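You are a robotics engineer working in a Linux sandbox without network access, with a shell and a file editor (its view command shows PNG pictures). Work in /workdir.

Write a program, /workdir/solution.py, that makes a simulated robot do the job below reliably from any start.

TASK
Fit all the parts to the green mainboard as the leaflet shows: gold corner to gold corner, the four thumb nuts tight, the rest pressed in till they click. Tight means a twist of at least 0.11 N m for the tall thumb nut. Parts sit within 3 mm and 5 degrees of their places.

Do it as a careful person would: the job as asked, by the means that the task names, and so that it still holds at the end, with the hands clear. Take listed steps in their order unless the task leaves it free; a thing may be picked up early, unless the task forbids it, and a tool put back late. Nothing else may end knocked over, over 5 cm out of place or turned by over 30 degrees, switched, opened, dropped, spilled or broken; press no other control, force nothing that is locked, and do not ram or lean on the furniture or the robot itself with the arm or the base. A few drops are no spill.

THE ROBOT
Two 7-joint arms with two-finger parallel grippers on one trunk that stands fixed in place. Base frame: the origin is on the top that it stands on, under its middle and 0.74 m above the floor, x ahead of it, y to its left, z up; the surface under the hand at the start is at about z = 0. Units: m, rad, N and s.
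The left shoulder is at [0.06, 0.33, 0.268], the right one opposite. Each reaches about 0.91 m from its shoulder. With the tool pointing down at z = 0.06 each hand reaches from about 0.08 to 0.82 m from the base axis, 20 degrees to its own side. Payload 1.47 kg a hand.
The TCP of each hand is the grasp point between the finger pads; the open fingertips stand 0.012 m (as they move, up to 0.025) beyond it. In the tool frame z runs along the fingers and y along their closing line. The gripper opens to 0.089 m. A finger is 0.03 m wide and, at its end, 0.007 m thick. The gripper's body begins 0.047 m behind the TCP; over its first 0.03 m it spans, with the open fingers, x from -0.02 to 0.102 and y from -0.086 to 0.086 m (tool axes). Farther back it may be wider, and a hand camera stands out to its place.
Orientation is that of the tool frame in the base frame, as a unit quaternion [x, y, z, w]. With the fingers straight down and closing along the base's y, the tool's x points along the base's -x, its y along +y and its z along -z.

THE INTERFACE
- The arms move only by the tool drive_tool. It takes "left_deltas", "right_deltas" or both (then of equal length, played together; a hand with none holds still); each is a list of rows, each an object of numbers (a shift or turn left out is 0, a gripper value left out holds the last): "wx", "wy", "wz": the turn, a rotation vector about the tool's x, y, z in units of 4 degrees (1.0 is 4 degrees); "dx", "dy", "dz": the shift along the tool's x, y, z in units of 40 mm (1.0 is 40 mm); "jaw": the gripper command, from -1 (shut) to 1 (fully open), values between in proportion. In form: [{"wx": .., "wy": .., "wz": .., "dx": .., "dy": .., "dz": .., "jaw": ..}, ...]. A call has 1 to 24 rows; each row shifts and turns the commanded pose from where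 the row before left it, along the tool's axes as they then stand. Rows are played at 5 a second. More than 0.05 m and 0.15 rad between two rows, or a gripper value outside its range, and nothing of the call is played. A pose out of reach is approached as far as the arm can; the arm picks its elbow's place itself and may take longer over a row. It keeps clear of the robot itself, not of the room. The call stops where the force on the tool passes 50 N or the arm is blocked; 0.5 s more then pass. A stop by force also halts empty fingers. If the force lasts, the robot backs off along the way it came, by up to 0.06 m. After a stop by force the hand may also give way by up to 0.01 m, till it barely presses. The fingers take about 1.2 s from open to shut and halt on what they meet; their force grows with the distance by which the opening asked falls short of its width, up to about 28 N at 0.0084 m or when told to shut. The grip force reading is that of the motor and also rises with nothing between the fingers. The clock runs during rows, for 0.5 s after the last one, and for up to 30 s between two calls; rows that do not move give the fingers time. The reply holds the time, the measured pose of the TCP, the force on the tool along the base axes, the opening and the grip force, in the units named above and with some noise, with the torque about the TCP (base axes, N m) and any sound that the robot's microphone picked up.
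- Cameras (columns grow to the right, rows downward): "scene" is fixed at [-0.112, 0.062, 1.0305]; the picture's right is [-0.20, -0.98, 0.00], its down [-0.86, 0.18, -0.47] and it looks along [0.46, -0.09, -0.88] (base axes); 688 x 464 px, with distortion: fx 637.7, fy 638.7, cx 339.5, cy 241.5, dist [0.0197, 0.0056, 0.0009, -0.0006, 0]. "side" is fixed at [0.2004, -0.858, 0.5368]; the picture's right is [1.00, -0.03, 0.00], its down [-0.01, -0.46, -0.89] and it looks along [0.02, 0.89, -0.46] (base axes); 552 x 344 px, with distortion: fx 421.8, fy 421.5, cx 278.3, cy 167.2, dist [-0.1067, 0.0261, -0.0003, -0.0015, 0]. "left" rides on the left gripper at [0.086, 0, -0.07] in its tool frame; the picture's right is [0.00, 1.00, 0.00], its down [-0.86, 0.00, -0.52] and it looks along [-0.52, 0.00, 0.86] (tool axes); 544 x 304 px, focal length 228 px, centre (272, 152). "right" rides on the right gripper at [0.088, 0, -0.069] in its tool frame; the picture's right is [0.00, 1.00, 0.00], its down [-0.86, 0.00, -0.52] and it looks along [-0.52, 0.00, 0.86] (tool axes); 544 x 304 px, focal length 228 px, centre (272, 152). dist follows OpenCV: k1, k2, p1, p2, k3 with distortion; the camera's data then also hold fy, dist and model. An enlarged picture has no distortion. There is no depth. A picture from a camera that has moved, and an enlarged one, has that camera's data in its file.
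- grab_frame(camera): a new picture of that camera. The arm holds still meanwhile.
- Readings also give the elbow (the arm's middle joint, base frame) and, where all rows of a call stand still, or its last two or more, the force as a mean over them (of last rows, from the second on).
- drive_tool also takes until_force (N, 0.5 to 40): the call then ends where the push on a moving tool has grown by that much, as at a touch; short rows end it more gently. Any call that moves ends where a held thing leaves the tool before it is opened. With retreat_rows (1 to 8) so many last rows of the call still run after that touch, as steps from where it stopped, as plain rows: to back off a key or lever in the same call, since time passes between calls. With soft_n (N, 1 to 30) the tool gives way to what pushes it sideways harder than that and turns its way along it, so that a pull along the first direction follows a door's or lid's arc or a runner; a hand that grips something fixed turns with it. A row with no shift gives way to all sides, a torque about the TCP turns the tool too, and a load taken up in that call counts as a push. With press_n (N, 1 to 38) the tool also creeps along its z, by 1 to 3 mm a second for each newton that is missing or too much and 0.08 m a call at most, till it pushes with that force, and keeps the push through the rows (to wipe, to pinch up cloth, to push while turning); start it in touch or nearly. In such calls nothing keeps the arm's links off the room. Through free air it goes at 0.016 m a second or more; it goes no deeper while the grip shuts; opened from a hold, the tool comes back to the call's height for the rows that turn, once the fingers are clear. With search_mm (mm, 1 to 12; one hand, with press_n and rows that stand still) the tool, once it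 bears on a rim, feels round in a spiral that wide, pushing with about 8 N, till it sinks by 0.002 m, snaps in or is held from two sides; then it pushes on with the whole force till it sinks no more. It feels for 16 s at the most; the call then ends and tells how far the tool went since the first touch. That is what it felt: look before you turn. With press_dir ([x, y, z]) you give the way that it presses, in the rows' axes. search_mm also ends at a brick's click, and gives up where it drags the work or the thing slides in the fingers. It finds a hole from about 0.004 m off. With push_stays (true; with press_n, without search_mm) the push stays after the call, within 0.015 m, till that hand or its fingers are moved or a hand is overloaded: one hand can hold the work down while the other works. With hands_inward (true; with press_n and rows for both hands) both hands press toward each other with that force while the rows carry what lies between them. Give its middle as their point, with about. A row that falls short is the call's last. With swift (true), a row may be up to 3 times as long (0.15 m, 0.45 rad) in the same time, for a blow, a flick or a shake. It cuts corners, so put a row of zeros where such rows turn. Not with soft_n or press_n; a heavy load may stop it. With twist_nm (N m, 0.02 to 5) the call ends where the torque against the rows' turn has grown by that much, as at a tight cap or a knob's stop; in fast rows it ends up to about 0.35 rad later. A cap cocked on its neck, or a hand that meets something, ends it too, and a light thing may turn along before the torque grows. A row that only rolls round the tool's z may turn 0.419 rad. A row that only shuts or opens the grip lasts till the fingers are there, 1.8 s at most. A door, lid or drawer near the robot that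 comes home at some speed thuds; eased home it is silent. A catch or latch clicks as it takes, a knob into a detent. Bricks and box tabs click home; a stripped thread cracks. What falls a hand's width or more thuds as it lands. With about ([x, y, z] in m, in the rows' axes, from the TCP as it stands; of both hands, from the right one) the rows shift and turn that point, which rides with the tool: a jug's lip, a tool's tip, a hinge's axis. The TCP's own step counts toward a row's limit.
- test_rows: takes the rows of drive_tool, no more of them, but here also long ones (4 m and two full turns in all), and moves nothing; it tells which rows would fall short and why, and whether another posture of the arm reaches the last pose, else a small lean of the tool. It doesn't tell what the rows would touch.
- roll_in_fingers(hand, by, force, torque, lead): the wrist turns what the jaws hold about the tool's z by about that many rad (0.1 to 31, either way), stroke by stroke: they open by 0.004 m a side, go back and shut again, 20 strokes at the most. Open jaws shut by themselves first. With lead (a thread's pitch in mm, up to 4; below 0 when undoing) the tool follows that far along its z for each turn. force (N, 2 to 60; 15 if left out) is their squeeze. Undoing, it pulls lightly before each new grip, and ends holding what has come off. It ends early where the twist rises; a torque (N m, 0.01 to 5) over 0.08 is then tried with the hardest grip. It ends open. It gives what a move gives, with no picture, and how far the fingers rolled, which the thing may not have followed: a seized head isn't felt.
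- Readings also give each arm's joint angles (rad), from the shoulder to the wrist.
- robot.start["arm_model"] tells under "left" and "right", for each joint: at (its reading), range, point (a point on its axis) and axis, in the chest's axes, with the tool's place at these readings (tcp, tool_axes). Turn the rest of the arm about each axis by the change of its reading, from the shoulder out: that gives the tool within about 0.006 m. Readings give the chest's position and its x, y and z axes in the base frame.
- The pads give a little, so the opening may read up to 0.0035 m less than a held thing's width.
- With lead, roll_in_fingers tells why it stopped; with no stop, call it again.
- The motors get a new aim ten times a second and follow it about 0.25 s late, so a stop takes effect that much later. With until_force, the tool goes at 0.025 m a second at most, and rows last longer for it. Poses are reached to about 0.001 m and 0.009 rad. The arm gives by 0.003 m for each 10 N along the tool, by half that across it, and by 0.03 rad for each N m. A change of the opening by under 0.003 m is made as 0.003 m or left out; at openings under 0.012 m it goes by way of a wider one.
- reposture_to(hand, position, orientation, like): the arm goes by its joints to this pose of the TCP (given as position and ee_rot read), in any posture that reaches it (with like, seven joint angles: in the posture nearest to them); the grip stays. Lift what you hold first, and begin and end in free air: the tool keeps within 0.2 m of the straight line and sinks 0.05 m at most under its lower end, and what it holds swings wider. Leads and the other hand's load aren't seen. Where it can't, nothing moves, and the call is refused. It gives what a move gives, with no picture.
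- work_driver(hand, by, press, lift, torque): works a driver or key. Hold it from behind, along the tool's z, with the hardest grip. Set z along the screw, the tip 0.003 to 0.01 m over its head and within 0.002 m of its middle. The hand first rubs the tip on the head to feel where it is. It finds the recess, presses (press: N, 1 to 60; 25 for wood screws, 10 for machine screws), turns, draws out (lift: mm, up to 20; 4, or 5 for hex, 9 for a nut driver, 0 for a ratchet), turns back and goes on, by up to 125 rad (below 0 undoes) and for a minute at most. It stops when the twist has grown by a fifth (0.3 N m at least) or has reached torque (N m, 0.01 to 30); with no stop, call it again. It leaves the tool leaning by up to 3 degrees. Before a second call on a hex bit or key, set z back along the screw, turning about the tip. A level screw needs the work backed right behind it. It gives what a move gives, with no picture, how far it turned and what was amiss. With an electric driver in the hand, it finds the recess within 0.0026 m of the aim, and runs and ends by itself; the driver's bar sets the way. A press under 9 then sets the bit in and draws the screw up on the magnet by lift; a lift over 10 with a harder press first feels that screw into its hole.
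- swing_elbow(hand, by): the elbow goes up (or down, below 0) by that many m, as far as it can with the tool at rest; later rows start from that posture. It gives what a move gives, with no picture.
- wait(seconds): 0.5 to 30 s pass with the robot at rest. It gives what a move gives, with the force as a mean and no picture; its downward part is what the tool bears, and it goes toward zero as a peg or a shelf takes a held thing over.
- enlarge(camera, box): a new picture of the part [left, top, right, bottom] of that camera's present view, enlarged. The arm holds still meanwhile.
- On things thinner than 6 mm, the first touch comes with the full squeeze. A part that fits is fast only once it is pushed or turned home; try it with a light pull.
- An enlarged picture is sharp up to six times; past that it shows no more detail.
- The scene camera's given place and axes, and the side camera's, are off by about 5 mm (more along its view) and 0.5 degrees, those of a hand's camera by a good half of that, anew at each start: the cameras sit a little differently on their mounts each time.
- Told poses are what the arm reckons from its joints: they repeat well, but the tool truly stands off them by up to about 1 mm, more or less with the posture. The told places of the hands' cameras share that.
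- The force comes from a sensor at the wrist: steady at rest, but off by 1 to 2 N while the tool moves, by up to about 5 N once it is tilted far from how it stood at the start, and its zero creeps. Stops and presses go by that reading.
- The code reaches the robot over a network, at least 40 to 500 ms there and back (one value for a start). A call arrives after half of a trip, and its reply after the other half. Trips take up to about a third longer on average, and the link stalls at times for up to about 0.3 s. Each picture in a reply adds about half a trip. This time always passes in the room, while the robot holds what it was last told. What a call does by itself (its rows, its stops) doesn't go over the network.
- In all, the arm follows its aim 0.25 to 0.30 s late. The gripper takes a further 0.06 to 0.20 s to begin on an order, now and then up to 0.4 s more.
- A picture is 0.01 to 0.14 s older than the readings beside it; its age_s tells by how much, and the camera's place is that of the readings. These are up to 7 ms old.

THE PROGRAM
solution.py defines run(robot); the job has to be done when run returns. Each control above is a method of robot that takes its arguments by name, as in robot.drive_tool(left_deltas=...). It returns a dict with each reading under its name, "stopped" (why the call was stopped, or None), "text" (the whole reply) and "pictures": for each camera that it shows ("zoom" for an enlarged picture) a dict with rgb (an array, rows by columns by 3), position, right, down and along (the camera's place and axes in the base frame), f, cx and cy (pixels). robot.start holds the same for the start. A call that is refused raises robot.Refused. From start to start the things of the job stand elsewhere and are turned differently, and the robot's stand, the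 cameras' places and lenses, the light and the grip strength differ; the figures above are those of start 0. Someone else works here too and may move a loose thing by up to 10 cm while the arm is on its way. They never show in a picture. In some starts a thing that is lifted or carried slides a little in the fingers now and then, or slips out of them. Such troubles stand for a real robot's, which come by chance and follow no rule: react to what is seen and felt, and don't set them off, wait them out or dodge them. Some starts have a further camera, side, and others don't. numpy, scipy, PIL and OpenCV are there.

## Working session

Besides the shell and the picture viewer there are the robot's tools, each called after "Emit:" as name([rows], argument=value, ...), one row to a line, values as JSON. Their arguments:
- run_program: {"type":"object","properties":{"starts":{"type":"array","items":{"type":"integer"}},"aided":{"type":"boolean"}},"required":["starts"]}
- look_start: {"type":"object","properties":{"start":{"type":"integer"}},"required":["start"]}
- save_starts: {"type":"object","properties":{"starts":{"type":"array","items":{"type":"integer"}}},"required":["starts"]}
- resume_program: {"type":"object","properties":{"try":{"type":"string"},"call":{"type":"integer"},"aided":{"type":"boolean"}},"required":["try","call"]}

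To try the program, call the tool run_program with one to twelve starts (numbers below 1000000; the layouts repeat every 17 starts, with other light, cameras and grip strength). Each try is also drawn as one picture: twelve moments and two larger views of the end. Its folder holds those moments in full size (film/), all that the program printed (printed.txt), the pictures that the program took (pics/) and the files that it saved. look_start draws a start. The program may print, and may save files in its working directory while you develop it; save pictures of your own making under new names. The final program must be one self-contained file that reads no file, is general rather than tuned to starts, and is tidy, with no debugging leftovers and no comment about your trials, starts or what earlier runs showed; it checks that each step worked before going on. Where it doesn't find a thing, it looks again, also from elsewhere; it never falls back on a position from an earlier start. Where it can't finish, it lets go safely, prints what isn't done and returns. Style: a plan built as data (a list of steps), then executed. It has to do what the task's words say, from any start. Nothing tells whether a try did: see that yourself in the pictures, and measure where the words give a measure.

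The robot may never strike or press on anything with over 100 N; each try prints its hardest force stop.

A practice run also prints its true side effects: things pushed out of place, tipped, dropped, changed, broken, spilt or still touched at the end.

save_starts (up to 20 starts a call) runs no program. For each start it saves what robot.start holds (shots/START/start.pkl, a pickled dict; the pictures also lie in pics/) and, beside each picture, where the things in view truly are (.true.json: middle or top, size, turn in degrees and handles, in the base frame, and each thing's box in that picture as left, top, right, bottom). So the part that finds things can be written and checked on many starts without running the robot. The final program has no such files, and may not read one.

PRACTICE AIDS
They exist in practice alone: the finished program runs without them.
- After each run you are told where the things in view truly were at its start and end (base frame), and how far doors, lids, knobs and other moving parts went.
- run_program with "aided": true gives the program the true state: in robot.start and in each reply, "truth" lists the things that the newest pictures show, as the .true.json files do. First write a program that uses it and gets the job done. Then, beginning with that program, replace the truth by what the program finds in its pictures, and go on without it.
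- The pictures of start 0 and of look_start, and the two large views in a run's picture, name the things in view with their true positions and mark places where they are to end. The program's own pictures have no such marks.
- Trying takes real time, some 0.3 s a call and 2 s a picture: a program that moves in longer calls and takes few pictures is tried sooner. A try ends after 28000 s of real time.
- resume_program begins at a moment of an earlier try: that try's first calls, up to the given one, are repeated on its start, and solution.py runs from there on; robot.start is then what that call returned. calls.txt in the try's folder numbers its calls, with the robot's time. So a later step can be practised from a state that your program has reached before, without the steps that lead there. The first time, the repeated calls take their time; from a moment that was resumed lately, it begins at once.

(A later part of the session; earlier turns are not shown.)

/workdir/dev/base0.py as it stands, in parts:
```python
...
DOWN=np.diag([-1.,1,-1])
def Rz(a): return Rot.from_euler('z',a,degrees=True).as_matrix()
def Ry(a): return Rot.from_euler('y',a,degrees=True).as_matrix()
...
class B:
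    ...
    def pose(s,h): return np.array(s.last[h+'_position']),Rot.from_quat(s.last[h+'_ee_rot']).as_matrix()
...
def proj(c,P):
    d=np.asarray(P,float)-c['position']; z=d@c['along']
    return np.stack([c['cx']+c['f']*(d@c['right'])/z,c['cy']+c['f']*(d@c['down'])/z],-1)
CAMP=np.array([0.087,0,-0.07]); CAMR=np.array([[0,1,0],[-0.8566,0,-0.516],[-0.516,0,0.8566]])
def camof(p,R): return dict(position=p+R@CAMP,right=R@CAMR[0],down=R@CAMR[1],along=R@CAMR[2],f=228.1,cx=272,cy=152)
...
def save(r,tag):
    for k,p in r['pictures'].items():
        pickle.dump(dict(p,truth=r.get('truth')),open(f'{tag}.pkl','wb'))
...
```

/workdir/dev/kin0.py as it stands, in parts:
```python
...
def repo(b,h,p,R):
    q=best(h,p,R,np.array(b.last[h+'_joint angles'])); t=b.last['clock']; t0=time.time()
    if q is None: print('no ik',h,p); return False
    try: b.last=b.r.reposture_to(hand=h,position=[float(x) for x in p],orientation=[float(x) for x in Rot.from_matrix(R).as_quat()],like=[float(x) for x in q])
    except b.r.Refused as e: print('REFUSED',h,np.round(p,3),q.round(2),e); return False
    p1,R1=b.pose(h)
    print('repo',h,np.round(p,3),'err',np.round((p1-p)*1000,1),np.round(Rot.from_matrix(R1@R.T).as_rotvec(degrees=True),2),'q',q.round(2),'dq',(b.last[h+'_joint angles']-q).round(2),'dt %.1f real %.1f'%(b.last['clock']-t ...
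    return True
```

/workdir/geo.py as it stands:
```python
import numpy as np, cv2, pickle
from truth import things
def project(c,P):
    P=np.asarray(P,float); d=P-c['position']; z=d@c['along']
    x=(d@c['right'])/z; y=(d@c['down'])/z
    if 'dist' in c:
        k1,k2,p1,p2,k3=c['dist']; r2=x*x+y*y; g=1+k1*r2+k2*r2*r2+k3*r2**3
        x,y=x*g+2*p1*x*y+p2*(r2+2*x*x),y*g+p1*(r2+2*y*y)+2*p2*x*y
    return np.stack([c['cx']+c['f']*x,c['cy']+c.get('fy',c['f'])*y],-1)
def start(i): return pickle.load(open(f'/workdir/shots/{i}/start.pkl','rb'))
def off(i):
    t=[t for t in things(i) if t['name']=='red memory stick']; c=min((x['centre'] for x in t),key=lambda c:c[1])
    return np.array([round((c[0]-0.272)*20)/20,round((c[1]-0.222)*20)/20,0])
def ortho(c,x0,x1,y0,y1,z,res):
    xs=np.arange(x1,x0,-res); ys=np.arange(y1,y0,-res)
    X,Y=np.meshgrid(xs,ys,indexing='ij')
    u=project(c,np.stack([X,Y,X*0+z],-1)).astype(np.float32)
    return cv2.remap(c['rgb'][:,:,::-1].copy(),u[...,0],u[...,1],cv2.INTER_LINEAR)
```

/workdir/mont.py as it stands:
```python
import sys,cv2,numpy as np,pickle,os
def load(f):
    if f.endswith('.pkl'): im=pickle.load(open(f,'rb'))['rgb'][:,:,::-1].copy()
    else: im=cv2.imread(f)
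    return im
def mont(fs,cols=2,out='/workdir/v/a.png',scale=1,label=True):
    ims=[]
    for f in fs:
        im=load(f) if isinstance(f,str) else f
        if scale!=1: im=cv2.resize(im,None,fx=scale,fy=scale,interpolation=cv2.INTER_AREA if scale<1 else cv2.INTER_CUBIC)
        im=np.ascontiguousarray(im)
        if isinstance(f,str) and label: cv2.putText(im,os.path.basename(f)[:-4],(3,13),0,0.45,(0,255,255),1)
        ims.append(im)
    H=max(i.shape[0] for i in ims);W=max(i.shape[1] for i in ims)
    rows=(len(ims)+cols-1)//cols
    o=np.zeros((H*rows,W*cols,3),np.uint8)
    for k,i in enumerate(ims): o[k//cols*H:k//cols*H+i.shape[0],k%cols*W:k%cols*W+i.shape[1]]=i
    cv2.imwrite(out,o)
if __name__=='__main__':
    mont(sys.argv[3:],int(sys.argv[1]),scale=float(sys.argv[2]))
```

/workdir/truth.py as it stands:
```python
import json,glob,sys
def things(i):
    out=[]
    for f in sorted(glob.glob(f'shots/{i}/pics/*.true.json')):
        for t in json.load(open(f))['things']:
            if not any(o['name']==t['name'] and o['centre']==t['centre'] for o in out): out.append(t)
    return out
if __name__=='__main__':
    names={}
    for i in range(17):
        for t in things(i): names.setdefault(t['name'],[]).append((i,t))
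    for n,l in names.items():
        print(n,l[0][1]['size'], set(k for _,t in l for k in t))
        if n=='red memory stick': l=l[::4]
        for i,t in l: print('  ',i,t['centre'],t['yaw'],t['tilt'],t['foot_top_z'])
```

View /workdir/v/a.png

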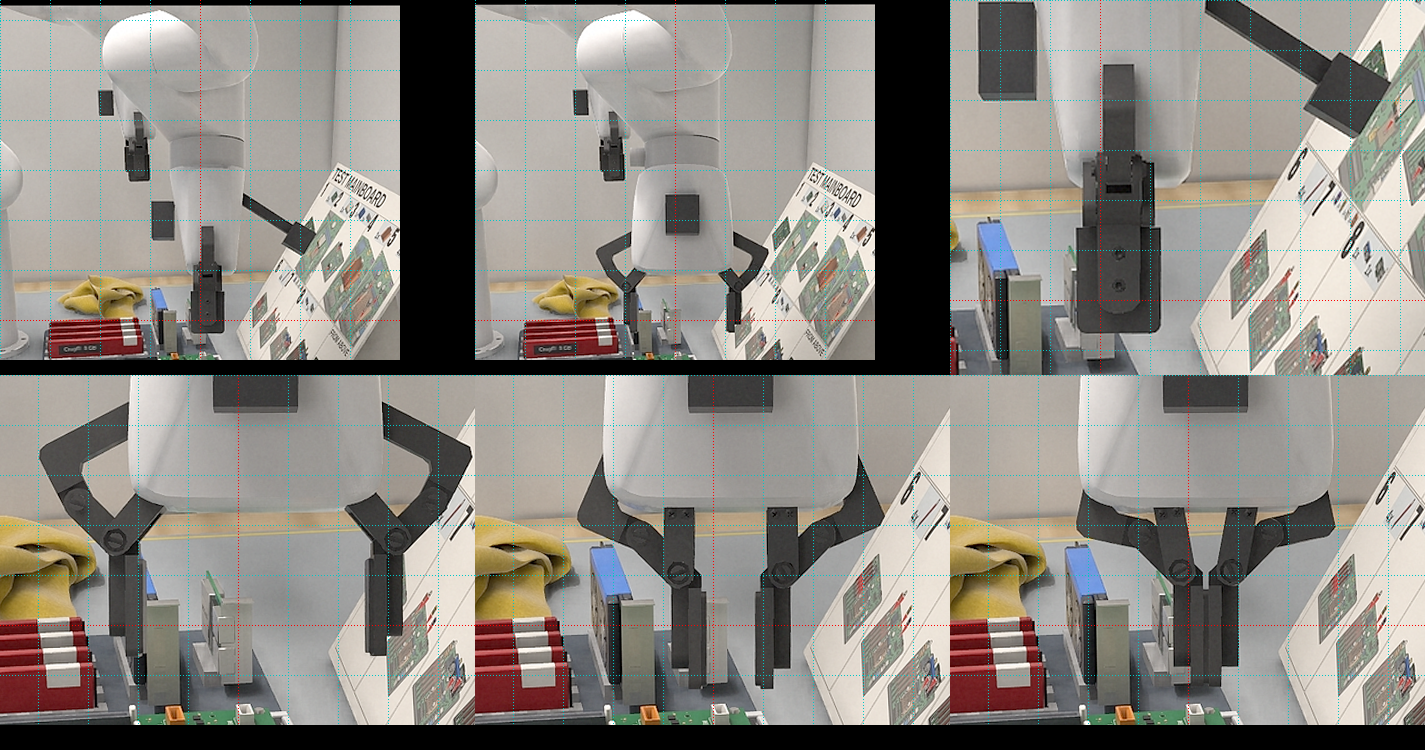

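```bash
cd /workdir
cat >> dev/kin0.py <<'E'
def shot(b,h,P,size,tag):
    c=camof(*b.pose(h)); u=proj(c,P); z=(np.array(P)-c['position'])@c['along']
    w=max(90,size/z*228); w=min(w,544); hh=w*304/544
    l=np.clip(u[0]-w/2,0,544-w); t=np.clip(u[1]-hh/2,0,304-hh)
    r=b.r.enlarge(camera=h,box=[float(l),float(t),float(l+w),float(t+hh)])
    p=r['pictures']['zoom']; p['tool']=b.pose(h); p['hand']=h; p['q']=b.last[h+'_joint angles']; p['w']=b.last[h+'_grip_width']; save(r,tag)
def camat(b,h,P,yaw,off,height,tilt=0):
    R=Rz(yaw)@Ry(tilt)@DOWN
    c=np.array(P,float)+Rz(yaw)@np.array([-off,0,height])
    ok=repo(b,h,c-R@CAMP,R)
    b.last=b.r.wait(seconds=0.7)
    return ok
E
sed -i "s/^    print('repo',h/    if b.last['stopped']: print('repo',h/" dev/kin0.py
cat dev/base0.py dev/kin0.py > solution.py; cat >> solution.py <<'E'
def run(robot):
    b=B(robot); T={}
    for t in robot.start['truth']: T.setdefault(t['name'],[]).append(np.array(t['centre']))
    x=robot.start['left_position'][0]; st={0.3813:14,0.4257:1,0.3675:11,0.3694:13,0.385:3,0.4624:10}[round(x,4)]
    o={14:[0,0,0],1:[0,.05,0],11:[0,.05,0],13:[0,.05,0],3:[-.05,0,0],10:[0,-.1,0]}[st]; o=np.array(o,float)
    repo(b,'left',[0.3,0.42,0.25],Rz(180)@DOWN); repo(b,'right',[0.3,-0.35,0.25],Rz(180)@DOWN)
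    def board(h,close):
        for k,yaw in enumerate((90,180,270,0) if h=='left' else (270,180,90,0)):
            C=o+[0.315,0.05,0.02]
            if camat(b,h,C,yaw,0.087,0.25): shot(b,h,C,0.42,f'{h}_board{yaw}')
        for yaw,tilt in ((180,20),(90,20),(180,-20)):
            if camat(b,h,C,yaw,0.087,0.25,tilt): shot(b,h,C,0.42,f'{h}_board{yaw}_{tilt}')
        if close:
            for i,P in enumerate(([0.26,0.01],[0.26,0.11],[0.38,0.11],[0.38,0.0])):
                P=o+[P[0],P[1],0.025]
                for yaw in (90,180,270,0):
                    if camat(b,h,P,yaw,0.06,0.18):
                        for j,d in enumerate((-0.035,0.035)): shot(b,h,P+Rz(yaw)@[d,0,0],0.14,f'{h}_q{i}_{yaw}_{j}')
        repo(b,h,[0.3,0.42 if h=='left' else -0.35,0.25],Rz(180)@DOWN)
    def around(h,P,size,tag,yaws=(90,180,270,0),off=0.08,ht=0.18,more=()):
        for yaw in yaws:
            if camat(b,h,P,yaw,off,ht):
                shot(b,h,P,size,f'{h}_{tag}_{yaw}')
                for t,Q,s in more: shot(b,h,Q,s,f'{h}_{t}_{yaw}')
    if st==14: board('right',True)
    if st==3:
        board('left',False)
        around('left',T['graphics card'][0],0.26,'gfx',off=0.13,more=[('net',T['network card'][0],0.18)])
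        around('left',o+[0.272,0.264,0.03],0.25,'ram',off=0.1,more=[('cpu',o+[0.24,0.349,0.024],0.09),('ramA',o+[0.21,0.264,0.03],0.12),('ramB',o+[0.33,0.264,0.03],0.12)])
    if st==13:
        board('left',False)
        around('left',T['graphics card'][0],0.26,'gfx',ht=0.2,more=[('hold',o+[0.373,0.29,0.015],0.2)])
        repo(b,'left',[0.3,0.42,0.25],Rz(180)@DOWN); board('right',False)
        around('right',T['narrow heat sink'][0],0.12,'narrow',more=[('blue',T['blue heat sink'][0],0.1),('boot',T['boot module'][0],0.1)])
        around('right',o+[0.265,-0.138,0.012],0.16,'rails',more=[('pins',o+[0.26,-0.225,0.012],0.16)])
    if st==11:
        board('left',False)
        around('left',T['graphics card'][0],0.26,'gfx',ht=0.2,more=[('net',T['network card'][0],0.16),('hold',o+[0.4,0.29,0.015],0.2)])
        repo(b,'left',[0.3,0.42,0.25],Rz(180)@DOWN); board('right',False)
        around('right',T['copper heat sink'][0],0.2,'cu',more=[('nut',[0.298,-0.156,0.02],0.08)])
    if st==1:
        board('left',False)
        around('left',T['network card'][0],0.16,'net',ht=0.2)
        repo(b,'left',[0.3,0.42,0.25],Rz(180)@DOWN); board('right',False)
        around('right',o+[0.405,-0.177,0.02],0.22,'mods',more=[('key',o+[0.405,-0.198,0.03],0.09),('sec',T['security module'][0],0.08),('hold',o+[0.405,-0.156,0.015],0.08)])
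        around('right',[0.167,-0.025,0.009],0.08,'nut',yaws=(90,180,270))
    if st==10:
        board('right',False)
        around('right',[0.285,-0.306,0.031],0.1,'nutup',yaws=(90,180,0),off=0.12,more=[('beep',o+[0.405,-0.24,0.025],0.1)])
        repo(b,'right',[0.3,-0.35,0.25],Rz(180)@DOWN); board('left',False)
        around('left',T['network card'][0],0.16,'net',ht=0.2,yaws=(90,270,0))
E
```

```text
(no output)
```

Emit:
run_program(starts=[14,3,13,11,1,10], aided=true)

```text
start 14: the program ran to its end; ended at 167 s after 88 calls; force stops 0; side effects: none; picture: runs/007_start14/film.png
truly, at the start (base frame, m): copper heat sink middle [0.265, -0.138, 0.027], turned -90.0 degrees; new processor middle [0.24, 0.349, 0.024], turned -90.0 degrees; tall thumb nut middle [0.166, -0.087, 0.009], turned -168.0 degrees; tall thumb nut middle [0.188, -0.18, 0.014], turned -144.0 degrees; tall thumb nut middle [0.175, -0.14, 0.01], turned -157.0 degrees; tall thumb nut middle [0.161, -0.271, 0.009], turned 123.0 degrees; red memory stick middle [0.272, 0.222, 0.028], turned -90.0 degrees; red memory stick middle [0.272, 0.25, 0.028], turned -90.0 degrees; red memory stick middle [0.272, 0.278, 0.028], turned -90.0 degrees; red memory stick middle [0.272, 0.306, 0.028], turned -90.0 degrees; graphics card middle [0.451, 0.377, 0.02], turned -51.0 degrees; network card middle [0.421, 0.286, 0.042], turned -90.0 degrees; narrow heat sink middle [0.351, -0.111, 0.016], turned 27.0 degrees; blue heat sink middle [0.365, -0.235, 0.02], turned 105.0 degrees; boot module middle [0.405, -0.114, 0.031], turned -90.0 degrees; security module middle [0.352, -0.162, 0.015], turned -107.0 degrees
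truly, at the end (base frame, m): copper heat sink middle [0.265, -0.138, 0.027], turned -90.0 degrees; new processor middle [0.24, 0.349, 0.024], turned -90.0 degrees; tall thumb nut middle [0.166, -0.087, 0.009], turned -168.0 degrees; tall thumb nut middle [0.188, -0.18, 0.014], turned -144.0 degrees; tall thumb nut middle [0.175, -0.14, 0.01], turned -157.0 degrees; tall thumb nut middle [0.161, -0.271, 0.009], turned 123.0 degrees; red memory stick middle [0.272, 0.222, 0.028], turned -90.0 degrees; red memory stick middle [0.272, 0.25, 0.028], turned -90.0 degrees; red memory stick middle [0.272, 0.278, 0.028], turned -90.0 degrees; red memory stick middle [0.272, 0.306, 0.028], turned -90.0 degrees; graphics card middle [0.451, 0.377, 0.02], turned -51.0 degrees; network card middle [0.421, 0.286, 0.042], turned -90.0 degrees; narrow heat sink middle [0.351, -0.111, 0.016], turned 27.0 degrees; blue heat sink middle [0.365, -0.235, 0.02], turned 105.0 degrees; boot module middle [0.405, -0.114, 0.031], turned -90.0 degrees; security module middle [0.352, -0.162, 0.015], turned -107.0 degrees

start 3: the program ran to its end; ended at 97 s after 64 calls; force stops 0; side effects: none; picture: runs/007_start3/film.png
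truly, at the start (base frame, m): copper heat sink middle [0.209, -0.158, 0.027], turned 89.0 degrees; new processor middle [0.19, 0.349, 0.024], turned -90.0 degrees; tall thumb nut middle [0.102, 0.01, 0.009], turned -118.0 degrees; tall thumb nut middle [0.121, -0.111, 0.009], turned -116.0 degrees; tall thumb nut middle [0.118, -0.074, 0.01], turned -128.0 degrees; tall thumb nut middle [0.234, -0.28, 0.013], turned -107.0 degrees; red memory stick middle [0.222, 0.222, 0.028], turned -90.0 degrees; red memory stick middle [0.222, 0.25, 0.028], turned -90.0 degrees; red memory stick middle [0.222, 0.278, 0.028], turned -90.0 degrees; red memory stick middle [0.222, 0.306, 0.028], turned -90.0 degrees; graphics card middle [0.323, 0.29, 0.047], turned -90.0 degrees; network card middle [0.371, 0.286, 0.042], turned -90.0 degrees; narrow heat sink middle [0.295, -0.134, 0.021], turned -90.0 degrees; blue heat sink middle [0.293, -0.23, 0.02], turned -115.0 degrees; boot module middle [0.355, -0.114, 0.031], turned -90.0 degrees; security module middle [0.322, -0.162, 0.015], turned 104.0 degrees
truly, at the end (base frame, m): copper heat sink middle [0.209, -0.158, 0.027], turned 89.0 degrees; new processor middle [0.19, 0.349, 0.024], turned -90.0 degrees; tall thumb nut middle [0.102, 0.01, 0.009], turned -118.0 degrees; tall thumb nut middle [0.121, -0.111, 0.009], turned -116.0 degrees; tall thumb nut middle [0.118, -0.074, 0.01], turned -128.0 degrees; tall thumb nut middle [0.234, -0.28, 0.013], turned -107.0 degrees; red memory stick middle [0.222, 0.222, 0.028], turned -90.0 degrees; red memory stick middle [0.222, 0.25, 0.028], turned -90.0 degrees; red memory stick middle [0.222, 0.278, 0.028], turned -90.0 degrees; red memory stick middle [0.222, 0.306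, 0.028], turned -90.0 degrees; graphics card middle [0.323, 0.29, 0.047], turned -90.0 degrees; network card middle [0.371, 0.286, 0.042], turned -90.0 degrees; narrow heat sink middle [0.295, -0.134, 0.021], turned -90.0 degrees; blue heat sink middle [0.293, -0.23, 0.02], turned -115.0 degrees; boot module middle [0.355, -0.114, 0.031], turned -90.0 degrees; security module middle [0.322, -0.162, 0.015], turned 104.0 degrees

start 13: the program ran to its end; ended at 133 s after 99 calls; force stops 0; side effects: none; picture: runs/007_start13/film.png
truly, at the start (base frame, m): copper heat sink middle [0.146, -0.195, 0.015], turned 110.0 degrees; new processor middle [0.24, 0.399, 0.024], turned -90.0 degrees; tall thumb nut middle [0.245, -0.242, 0.01], turned -66.0 degrees; tall thumb nut middle [0.142, -0.047, 0.009], turned 59.0 degrees; tall thumb nut middle [0.192, -0.052, 0.02], turned 94.0 degrees; tall thumb nut middle [0.272, -0.055, 0.02], turned -169.0 degrees; red memory stick middle [0.272, 0.272, 0.028], turned -90.0 degrees; red memory stick middle [0.272, 0.3, 0.028], turned -90.0 degrees; red memory stick middle [0.272, 0.328, 0.028], turned -90.0 degrees; red memory stick middle [0.272, 0.356, 0.028], turned -90.0 degrees; graphics card middle [0.451, 0.434, 0.019], turned -12.0 degrees; network card middle [0.421, 0.336, 0.042], turned -90.0 degrees; narrow heat sink middle [0.345, -0.084, 0.021], turned -90.0 degrees; blue heat sink middle [0.348, -0.18, 0.02], turned -14.0 degrees; boot module middle [0.405, -0.064, 0.031], turned -90.0 degrees; security module middle [0.432, -0.163, 0.015], turned 18.0 degrees
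truly, at the end (base frame, m): copper heat sink middle [0.146, -0.195, 0.015], turned 110.0 degrees; new processor middle [0.24, 0.399, 0.024], turned -90.0 degrees; tall thumb nut middle [0.245, -0.242, 0.01], turned -66.0 degrees; tall thumb nut middle [0.142, -0.047, 0.009], turned 59.0 degrees; tall thumb nut middle [0.192, -0.052, 0.02], turned 94.0 degrees; tall thumb nut middle [0.272, -0.055, 0.02], turned -169.0 degrees; red memory stick middle [0.272, 0.272, 0.028], turned -90.0 degrees; red memory stick middle [0.272, 0.3, 0.028], turned -90.0 degrees; red memory stick middle [0.272, 0.328, 0.028], turned -90.0 degrees; red memory stick middle [0.272, 0.356, 0.028], turned -90.0 degrees; graphics card middle [0.451, 0.434, 0.019], turned -12.0 degrees; network card middle [0.421, 0.336, 0.042], turned -90.0 degrees; narrow heat sink middle [0.345, -0.084, 0.021], turned -90.0 degrees; blue heat sink middle [0.348, -0.18, 0.02], turned -14.0 degrees; boot module middle [0.405, -0.064, 0.031], turned -90.0 degrees; security module middle [0.432, -0.163, 0.015], turned 18.0 degrees

start 11: the program ran to its end; ended at 125 s after 83 calls; force stops 0; side effects: none; picture: runs/007_start11/film.png
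truly, at the start (base frame, m): copper heat sink middle [0.265, -0.088, 0.027], turned -90.0 degrees; new processor middle [0.24, 0.399, 0.024], turned -90.0 degrees; tall thumb nut middle [0.298, -0.229, 0.01], turned -86.0 degrees; tall thumb nut middle [0.298, -0.156, 0.02], turned 155.0 degrees; tall thumb nut middle [0.134, -0.195, 0.009], turned 116.0 degrees; tall thumb nut middle [0.14, -0.013, 0.009], turned -104.0 degrees; red memory stick middle [0.272, 0.272, 0.028], turned -90.0 degrees; red memory stick middle [0.272, 0.3, 0.028], turned -90.0 degrees; red memory stick middle [0.272, 0.328, 0.028], turned -90.0 degrees; red memory stick middle [0.272, 0.356, 0.028], turned -90.0 degrees; graphics card middle [0.453, 0.413, 0.021], turned 133.0 degrees; network card middle [0.448, 0.294, 0.02], turned 76.0 degrees; narrow heat sink middle [0.367, -0.078, 0.016], turned 60.0 degrees; blue heat sink middle [0.441, -0.15, 0.02], turned 99.0 degrees; boot module middle [0.405, -0.064, 0.031], turned -90.0 degrees; security module middle [0.361, -0.144, 0.015], turned -136.0 degrees
truly, at the end (base frame, m): copper heat sink middle [0.265, -0.088, 0.027], turned -90.0 degrees; new processor middle [0.24, 0.399, 0.024], turned -90.0 degrees; tall thumb nut middle [0.298, -0.229, 0.01], turned -86.0 degrees; tall thumb nut middle [0.298, -0.156, 0.02], turned 155.0 degrees; tall thumb nut middle [0.134, -0.195, 0.009], turned 116.0 degrees; tall thumb nut middle [0.14, -0.013, 0.009], turned -104.0 degrees; red memory stick middle [0.272, 0.272, 0.028], turned -90.0 degrees; red memory stick middle [0.272, 0.3, 0.028], turned -90.0 degrees; red memory stick middle [0.272, 0.328, 0.028], turned -90.0 degrees; red memory stick middle [0.272, 0.356, 0.028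], turned -90.0 degrees; graphics card middle [0.453, 0.413, 0.021], turned 133.0 degrees; network card middle [0.448, 0.294, 0.02], turned 76.0 degrees; narrow heat sink middle [0.367, -0.078, 0.016], turned 60.0 degrees; blue heat sink middle [0.441, -0.15, 0.02], turned 99.0 degrees; boot module middle [0.405, -0.064, 0.031], turned -90.0 degrees; security module middle [0.361, -0.144, 0.015], turned -136.0 degrees

start 1: the program ran to its end; ended at 165 s after 92 calls; force stops 0; side effects: none; picture: runs/007_start1/film.png
truly, at the start (base frame, m): copper heat sink middle [0.265, -0.088, 0.027], turned -90.0 degrees; new processor middle [0.24, 0.399, 0.024], turned -90.0 degrees; tall thumb nut middle [0.167, -0.025, 0.009], turned -179.0 degrees; tall thumb nut middle [0.147, -0.152, 0.01], turned -8.0 degrees; tall thumb nut middle [0.153, -0.199, 0.009], turned 102.0 degrees; tall thumb nut middle [0.181, -0.095, 0.009], turned 68.0 degrees; red memory stick middle [0.272, 0.272, 0.028], turned -90.0 degrees; red memory stick middle [0.272, 0.3, 0.028], turned -90.0 degrees; red memory stick middle [0.272, 0.328, 0.028], turned -90.0 degrees; red memory stick middle [0.272, 0.356, 0.028], turned -90.0 degrees; graphics card middle [0.373, 0.34, 0.047], turned -90.0 degrees; network card middle [0.435, 0.412, 0.02], turned 112.0 degrees; narrow heat sink middle [0.34, -0.069, 0.016], turned -77.0 degrees; blue heat sink middle [0.345, -0.164, 0.02], turned -90.0 degrees; boot module middle [0.405, -0.064, 0.031], turned -90.0 degrees; security module middle [0.44, -0.07, 0.015], turned -14.0 degrees
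truly, at the end (base frame, m): copper heat sink middle [0.265, -0.088, 0.027], turned -90.0 degrees; new processor middle [0.24, 0.399, 0.024], turned -90.0 degrees; tall thumb nut middle [0.167, -0.025, 0.009], turned -179.0 degrees; tall thumb nut middle [0.147, -0.152, 0.01], turned -8.0 degrees; tall thumb nut middle [0.153, -0.199, 0.009], turned 102.0 degrees; tall thumb nut middle [0.181, -0.095, 0.009], turned 68.0 degrees; red memory stick middle [0.272, 0.272, 0.028], turned -90.0 degrees; red memory stick middle [0.272, 0.3, 0.028], turned -90.0 degrees; red memory stick middle [0.272, 0.328, 0.028], turned -90.0 degrees; red memory stick middle [0.272, 0.356, 0.028], turned -90.0 degrees; graphics card middle [0.373, 0.34, 0.047], turned -90.0 degrees; network card middle [0.435, 0.412, 0.02], turned 112.0 degrees; narrow heat sink middle [0.34, -0.069, 0.016], turned -77.0 degrees; blue heat sink middle [0.345, -0.164, 0.02], turned -90.0 degrees; boot module middle [0.405, -0.064, 0.031], turned -90.0 degrees; security module middle [0.44, -0.07, 0.015], turned -14.0 degrees

start 10: the program ran to its end; ended at 118 s after 68 calls; force stops 0; side effects: none; picture: runs/007_start10/film.png
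truly, at the start (base frame, m): copper heat sink middle [0.265, -0.238, 0.027], turned -90.0 degrees; new processor middle [0.24, 0.249, 0.024], turned -90.0 degrees; tall thumb nut middle [0.167, -0.282, 0.009], turned 4.0 degrees; tall thumb nut middle [0.238, -0.321, 0.02], turned 117.0 degrees; tall thumb nut middle [0.285, -0.306, 0.031], turned -90.0 degrees; tall thumb nut middle [0.159, -0.341, 0.009], turned 168.0 degrees; red memory stick middle [0.272, 0.122, 0.028], turned -90.0 degrees; red memory stick middle [0.272, 0.15, 0.028], turned -90.0 degrees; red memory stick middle [0.272, 0.178, 0.028], turned -90.0 degrees; red memory stick middle [0.272, 0.206, 0.028], turned -90.0 degrees; graphics card middle [0.373, 0.19, 0.047], turned -90.0 degrees; network card middle [0.48, 0.187, 0.01], turned -114.0 degrees; narrow heat sink middle [0.451, -0.312, 0.014], turned -110.0 degrees; blue heat sink middle [0.347, -0.235, 0.02], turned -55.0 degrees; boot module middle [0.405, -0.214, 0.031], turned -90.0 degrees; security module middle [0.452, -0.205, 0.012], turned 91.0 degrees
truly, at the end (base frame, m): copper heat sink middle [0.265, -0.238, 0.027], turned -90.0 degrees; new processor middle [0.24, 0.249, 0.024], turned -90.0 degrees; tall thumb nut middle [0.167, -0.282, 0.009], turned 4.0 degrees; tall thumb nut middle [0.238, -0.321, 0.02], turned 117.0 degrees; tall thumb nut middle [0.285, -0.306, 0.031], turned -90.0 degrees; tall thumb nut middle [0.159, -0.341, 0.009], turned 168.0 degrees; red memory stick middle [0.272, 0.122, 0.028], turned -90.0 degrees; red memory stick middle [0.272, 0.15, 0.028], turned -90.0 degrees; red memory stick middle [0.272, 0.178, 0.028], turned -90.0 degrees; red memory stick middle [0.272, 0.206, 0.028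], turned -90.0 degrees; graphics card middle [0.373, 0.19, 0.047], turned -90.0 degrees; network card middle [0.48, 0.187, 0.01], turned -114.0 degrees; narrow heat sink middle [0.451, -0.312, 0.014], turned -110.0 degrees; blue heat sink middle [0.347, -0.235, 0.02], turned -55.0 degrees; boot module middle [0.405, -0.214, 0.031], turned -90.0 degrees; security module middle [0.452, -0.205, 0.012], turned 91.0 degrees
```

```bash
cd /workdir; cat > ba.py <<'E'
from geo import *
import glob,os,sys
from scipy.spatial.transform import Rotation as Rot
from scipy.optimize import least_squares
np.set_printoptions(precision=2,suppress=True,linewidth=200)
def corr(c,m):
    # m: shift(3, tool axes), rotvec(3, tool axes)
    p,R=c['tool']; D=R@Rot.from_rotvec(m[3:6]).as_matrix()@R.T
    return dict(c,position=c['position']+R@m[:3],right=D@c['right'],down=D@c['down'],along=D@c['along'])
def ray(c,u):
    d=c['along']+np.outer((u[:,0]-c['cx'])/c['f'],c['right'])+np.outer((u[:,1]-c['cy'])/c['f'],c['down']); return d
def onplane(c,u,z):
    d=ray(c,u); return c['position']+d*((z-c['position'][2])/d[:,2])[:,None]
def calib(st,h,pat='board*',z0=0.021,verbose=True):
    o=off(st); fs=sorted(sum([glob.glob(f'runs/007_start{st}/{h}_{p}.pkl') for p in pat.split(',')],[])); cs=[pickle.load(open(f,'rb')) for f in fs]
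    m=np.zeros(6); res=0.0004; x1,y1=0.44+o[0],0.18+o[1]
    for it in range(3):
        cc=[corr(c,m) for c in cs]
        ims=[cv2.cvtColor(ortho(c,0.19+o[0],x1,-0.08+o[1],y1,z0,res),cv2.COLOR_BGR2RGB) for c in cc]
        g=[i[...,0].copy() for i in ims]
        obs=[]
        for a in range(len(cs)):
            im=ims[a].astype(int); green=((im[...,1]>im[...,0]*1.25)&(im[...,1]>im[...,2]*1.1)).astype(np.float32)
            mask=(cv2.blur(green,(25,25))>0.85).astype(np.uint8)
            pts=cv2.goodFeaturesToTrack(g[a],150,0.03,12,mask=mask)
            if pts is None: continue
            for b in range(a+1,len(cs)):
                S=14 if it==0 else 5; A=[];Bq=[]
                for x,y in pts[:,0].astype(int):
                    if min(x,y)<30 or y>g[a].shape[0]-31 or x>g[a].shape[1]-31: continue
                    win=g[b][y-9-S:y+10+S,x-9-S:x+10+S]
                    if win.min()==0: continue
                    r=cv2.matchTemplate(win,g[a][y-9:y+10,x-9:x+10],cv2.TM_CCOEFF_NORMED); j,i=np.unravel_index(r.argmax(),r.shape)
                    if r[j,i]<0.8 or min(i,j)==0 or max(i,j)==2*S: continue
                    dx=0.5*(r[j,i-1]-r[j,i+1])/(r[j,i-1]-2*r[j,i]+r[j,i+1]);dy=0.5*(r[j-1,i]-r[j+1,i])/(r[j-1,i]-2*r[j,i]+r[j+1,i])
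                    A.append([x1-y*res,y1-x*res,z0]);Bq.append([x1-(y+j-S+dy)*res,y1-(x+i-S+dx)*res,z0])
                if len(A)>3: obs.append((a,b,project(cc[a],np.array(A)),project(cc[b],np.array(Bq))))
        def f(x,per=False):
            cc=[corr(c,x[:6]) for c in cs]
            if per: cc=[dict(c,position=c['position']+x[7+3*i:10+3*i]) for i,c in enumerate(cc)]
            r=np.concatenate([(onplane(cc[a],u,x[6])-onplane(cc[b],v,x[6]))[:,:2].ravel() for a,b,u,v in obs])*1000
            return np.r_[r,x[:3]*100,(x[7:]*1000)]
        s=least_squares(f,np.r_[m,z0],loss='soft_l1',f_scale=0.2,x_scale=0.001); m=s.x[:6]; z0=s.x[6]
    s2=least_squares(f,np.r_[s.x,np.zeros(3*len(cs))],loss='soft_l1',f_scale=0.2,x_scale=0.001,args=(True,))
    if verbose: print(st,h,len(cs),'mount',m[:3]*1000,np.degrees(m[3:]),'z',round(z0*1000,2),'mad',np.median(abs(s.fun)).round(3),np.median(abs(s2.fun)).round(3),'perview rms',(s2.x[7:].reshape(-1,3).std(0)*1000))
    return m,z0,s2.x,fs
if __name__=='__main__':
    M={}
    for st in (14,3,13,11,1,10):
        for h in ('left','right'):
            if glob.glob(f'runs/007_start{st}/{h}_board*'): M[st,h]=calib(st,h)
    pickle.dump(M,open('mounts.pkl','wb'))
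E
time python3 ba.py
```

```text
14 right 7 mount [-3.84 -1.7   5.64] [-0.04 -0.03 -0.19] z 28.63 mad 0.165 0.033 perview rms [ 2.36  0.29 12.81]
3 left 7 mount [ 1.51 -2.1   0.95] [-0.19 -1.99 -0.19] z 43.73 mad 0.149 0.084 perview rms [0.16 0.16 0.9 ]
13 left 7 mount [-0.93 -0.31  0.02] [-0.24  0.01 -0.  ] z 28.84 mad 0.165 0.022 perview rms [ 2.65  0.21 15.06]
13 right 7 mount [-3.83 -0.03 -0.24] [-0.12 -0.1  -0.12] z 29.14 mad 0.124 0.023 perview rms [ 2.49  0.16 14.32]
11 left 7 mount [-0.25  0.61 -0.81] [-0.04 -0.18  0.03] z 27.7 mad 0.146 0.023 perview rms [ 2.5   0.15 14.68]
11 right 7 mount [ 0.42 -1.26  1.64] [-0.3   0.05 -0.02] z 28.77 mad 0.143 0.03 perview rms [ 2.26  0.31 12.92]
1 left 7 mount [ 1.12  0.89 -3.23] [-0.27  0.19  0.56] z 28.14 mad 0.149 0.019 perview rms [ 2.5   0.3  15.21]
1 right 7 mount [-3.8   3.57 -3.62] [ 0.04  0.07 -0.19] z 29.39 mad 0.15 0.026 perview rms [ 2.75  0.31 13.58]
10 left 7 mount [-0.41  0.35  1.54] [-0.03 -2.5   0.13] z 51.54 mad 0.097 0.085 perview rms [0.15 0.2  0.23]
10 right 7 mount [-1.55  0.21 -0.54] [-0.13  0.03  0.14] z 27.0 mad 0.136 0.027 perview rms [ 2.2   0.17 13.46]
real	0m20.676s
user	0m24.720s
sys	0m1.842s
```

```bash
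cd /workdir; python3 - <<'E'
s=open('ba.py').read()
s=s.replace("z0=0.021","z0=0.028").replace("r=np.concatenate([(onplane(cc[a],u,x[6])-onplane(cc[b],v,x[6]))[:,:2].ravel() for a,b,u,v in obs])*1000","r=np.concatenate([(project(cc[b],onplane(cc[a],u,x[6]))-v).ravel()*0.5 for a,b,u,v in obs])")
s=s.replace("(x[7:]*1000)]","(x[7:]*1000)]").replace("(s2.x[7:].reshape(-1,3).std(0)*1000))","(s2.x[7:].reshape(-1,3).std(0)*1000),s2.x[:3]*1000,np.degrees(s2.x[3:6]),round(s2.x[6]*1000,2))")
open('ba.py','w').write(s)
E
python3 ba.py; python3 -c "
from ba import *
m,z,x,fs=calib(14,'right','board*,q*')
pickle.dump((x,fs),open('cal14.pkl','wb'))
for f,d in zip(fs,x[7:].reshape(-1,3)): print(os.path.basename(f)[6:-4],d*1000,end='; ')
"
```

```text
14 right 7 mount [-3.61 -1.8   5.76] [-0.06 -0.   -0.21] z 27.42 mad 0.112 0.066 perview rms [0.14 0.1  0.19] [-4.12 -1.78  5.48] [-0.02  0.01 -0.32] 28.87
3 left 7 mount [ 1.72 -0.63  0.96] [-0.2   0.47 -0.2 ] z 15.57 mad 0.084 0.063 perview rms [0.18 0.22 0.05] [ 1.84 -0.21  0.7 ] [-0.21  0.5  -0.1 ] 14.98
13 left 7 mount [-0.77 -0.39  0.06] [-0.25  0.02 -0.01] z 28.27 mad 0.112 0.069 perview rms [0.15 0.14 0.15] [-0.67 -0.07  0.18] [-0.19  0.    0.04] 28.07
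13 right 7 mount [-3.69 -0.05 -0.16] [-0.13 -0.1  -0.13] z 28.58 mad 0.08 0.058 perview rms [0.08 0.13 0.12] [-3.5  -0.05 -0.14] [-0.15 -0.09 -0.06] 27.9
11 left 7 mount [-0.04  0.62 -0.73] [-0.04 -0.17  0.03] z 26.9 mad 0.098 0.064 perview rms [0.08 0.1  0.19] [-0.79  0.78 -0.85] [-0.01 -0.18  0.06] 29.1
11 right 7 mount [ 0.57 -1.29  1.65] [-0.31  0.06 -0.01] z 28.21 mad 0.094 0.06 perview rms [0.08 0.07 0.24] [ 0.14 -1.31  1.63] [-0.32  0.06 -0.01] 29.19
1 left 7 mount [ 1.26  0.85 -3.14] [-0.27  0.2   0.56] z 27.57 mad 0.095 0.06 perview rms [0.1  0.12 0.13] [ 1.11  0.8  -3.14] [-0.26  0.19  0.5 ] 28.01
1 right 7 mount [-4.47  0.22 -3.64] [ 0.07  4.54 -0.17] z -30.42 mad 0.103 0.049 perview rms [0.2  0.12 0.06] [-4.77 -0.05 -3.68] [ 0.04  4.72 -0.22] -34.23
10 left 7 mount [-0.09  3.29  1.89] [-0.04 -0.05  0.06] z 27.38 mad 0.083 0.07 perview rms [0.07 0.05 0.1 ] [0.03 3.33 1.78] [-0.04 -0.08  0.07] 27.6
10 right 7 mount [-1.42  0.22 -0.47] [-0.13  0.05  0.14] z 26.27 mad 0.089 0.059 perview rms [0.07 0.12 0.07] [-1.62  0.12 -0.71] [-0.13  0.03  0.08] 27.48
14 right 39 mount [-3.21 -2.28  5.54] [-0.13 -0.08 -0.31] z 27.71 mad 0.19 0.091 perview rms [0.14 0.17 0.17] [-3.47 -1.83  5.16] [ 0.    0.01 -0.3 ] 27.9
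board0 [-0.09  0.13 -0.19]; board180 [-0.08 -0.15  0.31]; board180_-20 [-0.47 -0.28  0.44]; board180_20 [-0.03 -0.14  0.1 ]; board270 [0.02 0.01 0.06]; board90 [-0.4   0.34  0.19]; board90_20 [ 0.01  0.14 -0.23]; q0_0_0 [-0.1  -0.05 -0.04]; q0_0_1 [-0.03 -0.05 -0.28]; q0_180_0 [-0.14 -0.01  0.1 ]; q0_180_1 [-0.12  0.   -0.  ]; q0_270_0 [ 0.03  0.03 -0.11]; q0_270_1 [ 0.01  0.03 -0.06]; q0_90_0 [-0.06 -0.01 -0.09]; q0_90_1 [-0.04 -0.02 -0.14]; q1_0_0 [-0.03 -0.24 -0.14]; q1_0_1 [ 0.03 -0.24 -0.16]; q1_180_0 [ 0.11 -0.28  0.13]; q1_180_1 [ 0.05 -0.23  0.13]; q1_270_0 [-0.21 -0.11  0.03]; q1_270_1 [-0.24 -0.18 -0.07]; q1_90_0 [ 0.02 -0.25 -0.05]; q1_90_1 [ 0.04 -0.2  -0.04]; q2_0_0 [0.03 0.05 0.02]; q2_0_1 [ 0.02  0.04 -0.07]; q2_180_0 [ 0.13 -0.04  0.09]; q2_180_1 [ 0.2  -0.02  0.23]; q2_270_0 [0.03 0.01 0.2 ]; q2_270_1 [ 0.07 -0.02  0.05]; q2_90_0 [0.2  0.09 0.21]; q2_90_1 [0.15 0.09 0.22]; q3_0_0 [-0.01  0.05 -0.09]; q3_0_1 [ 0.03  0.03 -0.16]; q3_180_0 [0.2  0.24 0.02]; q3_180_1 [ 0.19  0.25 -0.01]; q3_270_0 [ 0.02  0.27 -0.29]; q3_270_1 [-0.07  0.33 -0.29]; q3_90_0 [0.01 0.27 0.05]; q3_90_1 [0.09 0.17 0.08]; 
```

```bash
cd /workdir; cat > views.py <<'E'
from ba import *
from mont import mont
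import ba
W=np.array([[0,1,0],[-1,0,0],[0,0,1.]]) # model->base
def org(st): return off(st)+[0.315,0.05,0]
MM=pickle.load(open('/workdir/mounts.pkl','rb'))
def load(st,h,pat):
    """cameras in the model frame, mm"""
    out=[]
    x14,f14=pickle.load(open('/workdir/cal14.pkl','rb'))
    for f in sorted(sum([glob.glob(f'runs/007_start{st}/{h}_{p}.pkl') for p in pat.split(',')],[])):
        c=pickle.load(open(f,'rb'))
        if (st,h)==(14,'right'):
            c=corr(c,x14[:6]); c['position']=c['position']+x14[7:].reshape(-1,3)[f14.index(f)]
        else: c=corr(c,MM[st,h][0])
        c['position']=W.T@(c['position']-org(st))*1000
        for k in ('right','down','along'): c[k]=W.T@c[k]
        c['name']=os.path.basename(f)[:-4]; out.append(c)
    return out
def orth(c,x0,x1,y0,y1,z,res):
    Y,X=np.meshgrid(np.arange(y1,y0,-res),np.arange(x0,x1,res),indexing='ij')
    u=project(c,np.stack([X,Y,X*0+z],-1)).astype(np.float32)
    return cv2.remap(c['rgb'][:,:,::-1].copy(),u[...,0],u[...,1],cv2.INTER_CUBIC)
def grid(im,x0,y1,res,step=10,lab=2):
    im=np.ascontiguousarray(im); H,Wd=im.shape[:2]
    for v in np.arange(-600,600,step):
        k=int(round((v-x0)/res)); 
        if 0<=k<Wd:
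            im[::6,k]=(255,255,0)
            if v%(step*lab)==0: cv2.putText(im,str(v),(k+1,10),0,0.35,(0,255,255),1)
        k=int(round((y1-v)/res))
        if 0<=k<H:
            im[k,::6]=(255,255,0)
            if v%(step*lab)==0: cv2.putText(im,str(v),(1,k-2),0,0.35,(0,255,255),1)
    return im
def mosaic(cs,x0,x1,y0,y1,z,res):
    ims=np.stack([orth(c,x0,x1,y0,y1,z,res) for c in cs]).astype(np.float32); ims[ims.sum(-1)==0]=np.nan
    import warnings; warnings.simplefilter('ignore')
    return np.nan_to_num(np.nanmedian(ims,0)).astype(np.uint8)
E
python3 - <<'E'
import os; os.chdir('/workdir')
from views import *
M=MM
for k in ((3,'left'),(1,'right')):
    import re
    src=open('ba.py').read().split("if __name__")[0].replace("S=14 if it==0 else 5","S=(20,12,5,5)[it]").replace("range(3):","range(4):").replace("onplane(cc[a],u,x[6])","onplane(cc[a],u,0.028)")
    g={}; exec(src,g); M[k]=g['calib'](*k)
pickle.dump(M,open('mounts.pkl','wb'))
cs=load(14,'right','q*')
ims=[]
for y0 in (0,-130):
    ims.append(np.hstack([mosaic(cs,x0,x0+130,y0,y0+130,34,0.2) for x0 in (-130,0)]))
cv2.imwrite('v/a.png',grid(np.vstack(ims),-130,130,0.2))
E
```

```text
3 left 7 mount [2.09 1.87 1.22] [-0.21  0.05 -0.18] z 28.0 mad 0.104 0.076 perview rms [0.07 0.06 0.24] [1.95 2.01 1.24] [-0.19  0.06 -0.16] -172.04
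1 right 7 mount [-3.56  3.58 -3.52] [ 0.04  0.11 -0.19] z 28.0 mad 0.096 0.06 perview rms [0.13 0.1  0.15] [-3.56  3.57 -3.29] [ 0.05  0.09 -0.21] 27.98
```

View /workdir/v/a.png

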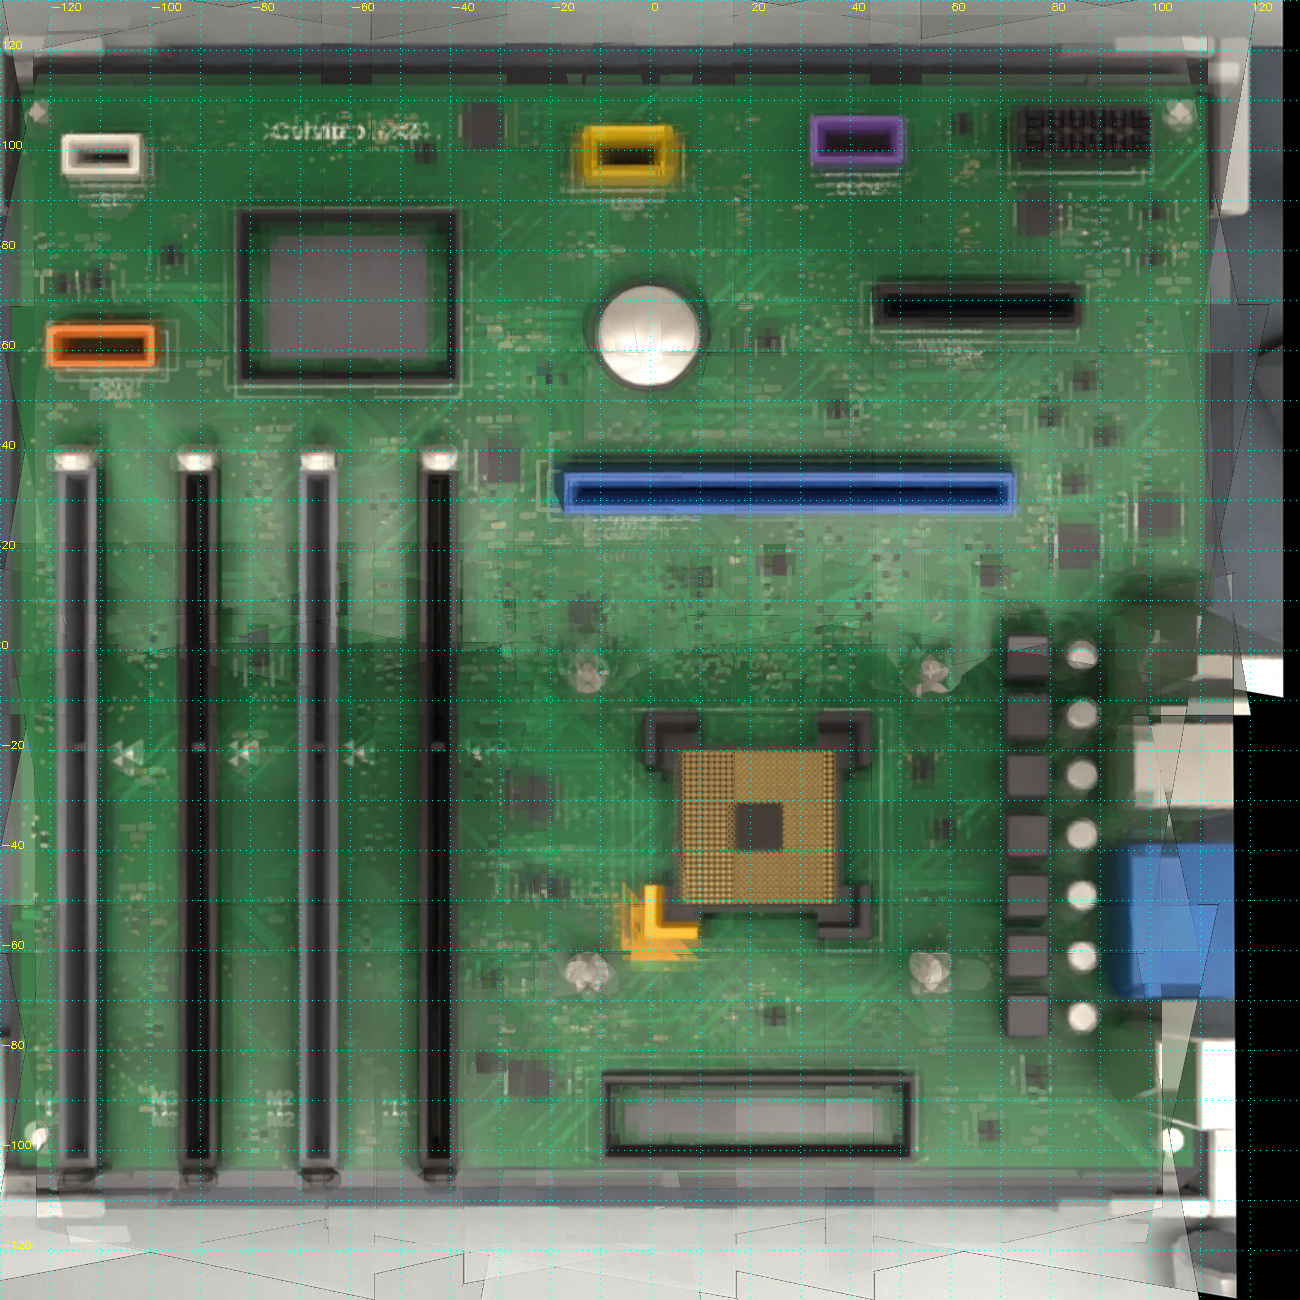

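```bash
cd /workdir; python3 - <<'E'
from views import *
# vertical-plane orthos of standing cards (start 3), model frame
def vorth(c,ax,at,a0,a1,z0,z1,res):
    Z,A=np.meshgrid(np.arange(z1,z0,-res),np.arange(a0,a1,res),indexing='ij')
    P=np.stack([A,A*0+at,Z],-1) if ax=='x' else np.stack([A*0+at,A,Z],-1)
    u=project(c,P).astype(np.float32); im=cv2.remap(c['rgb'][:,:,::-1].copy(),u[...,0],u[...,1],cv2.INTER_CUBIC)
    return grid((255*(im/255)**0.7).astype(np.uint8),a0,z1,res)
g={c['name']:c for c in load(3,'left','gfx*,net*,ram*,cpu*')}
print(g.keys())
ims=[vorth(g['left_gfx_0'],'x',50,-325,-155,0,95,0.25),vorth(g['left_net_180'],'x',107,-325,-155,0,95,0.25)]
c=load(11,'left','gfx_90,gfx_180,net_180,net_270');d=load(13,'left','gfx_180');
mont(ims,2); a=cv2.imread('v/a.png')
mont(['runs/007_start11/left_gfx_90.pkl','runs/007_start11/left_gfx_180.pkl','runs/007_start13/left_gfx_90.pkl','runs/007_start11/left_net_180.pkl','runs/007_start1/left_net_180.pkl','runs/007_start10/left_net_90.pkl','runs/007_start3/left_net_0.pkl','runs/007_start3/left_gfx_270.pkl','runs/007_start3/left_gfx_90.pkl'],3,scale=0.84);b=cv2.imread('v/a.png')
b=(255*(b/255)**0.75).astype(np.uint8)
cv2.imwrite('v/a.png',np.vstack([a,b[:,:a.shape[1]]]))
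E
```

```text
dict_keys(['left_cpu_0', 'left_cpu_180', 'left_cpu_270', 'left_cpu_90', 'left_gfx_0', 'left_gfx_180', 'left_gfx_270', 'left_gfx_90', 'left_net_0', 'left_net_180', 'left_net_270', 'left_net_90', 'left_ramA_0', 'left_ramA_180', 'left_ramA_270', 'left_ramA_90', 'left_ramB_0', 'left_ramB_180', 'left_ramB_270', 'left_ramB_90', 'left_ram_0', 'left_ram_180', 'left_ram_270', 'left_ram_90'])
```

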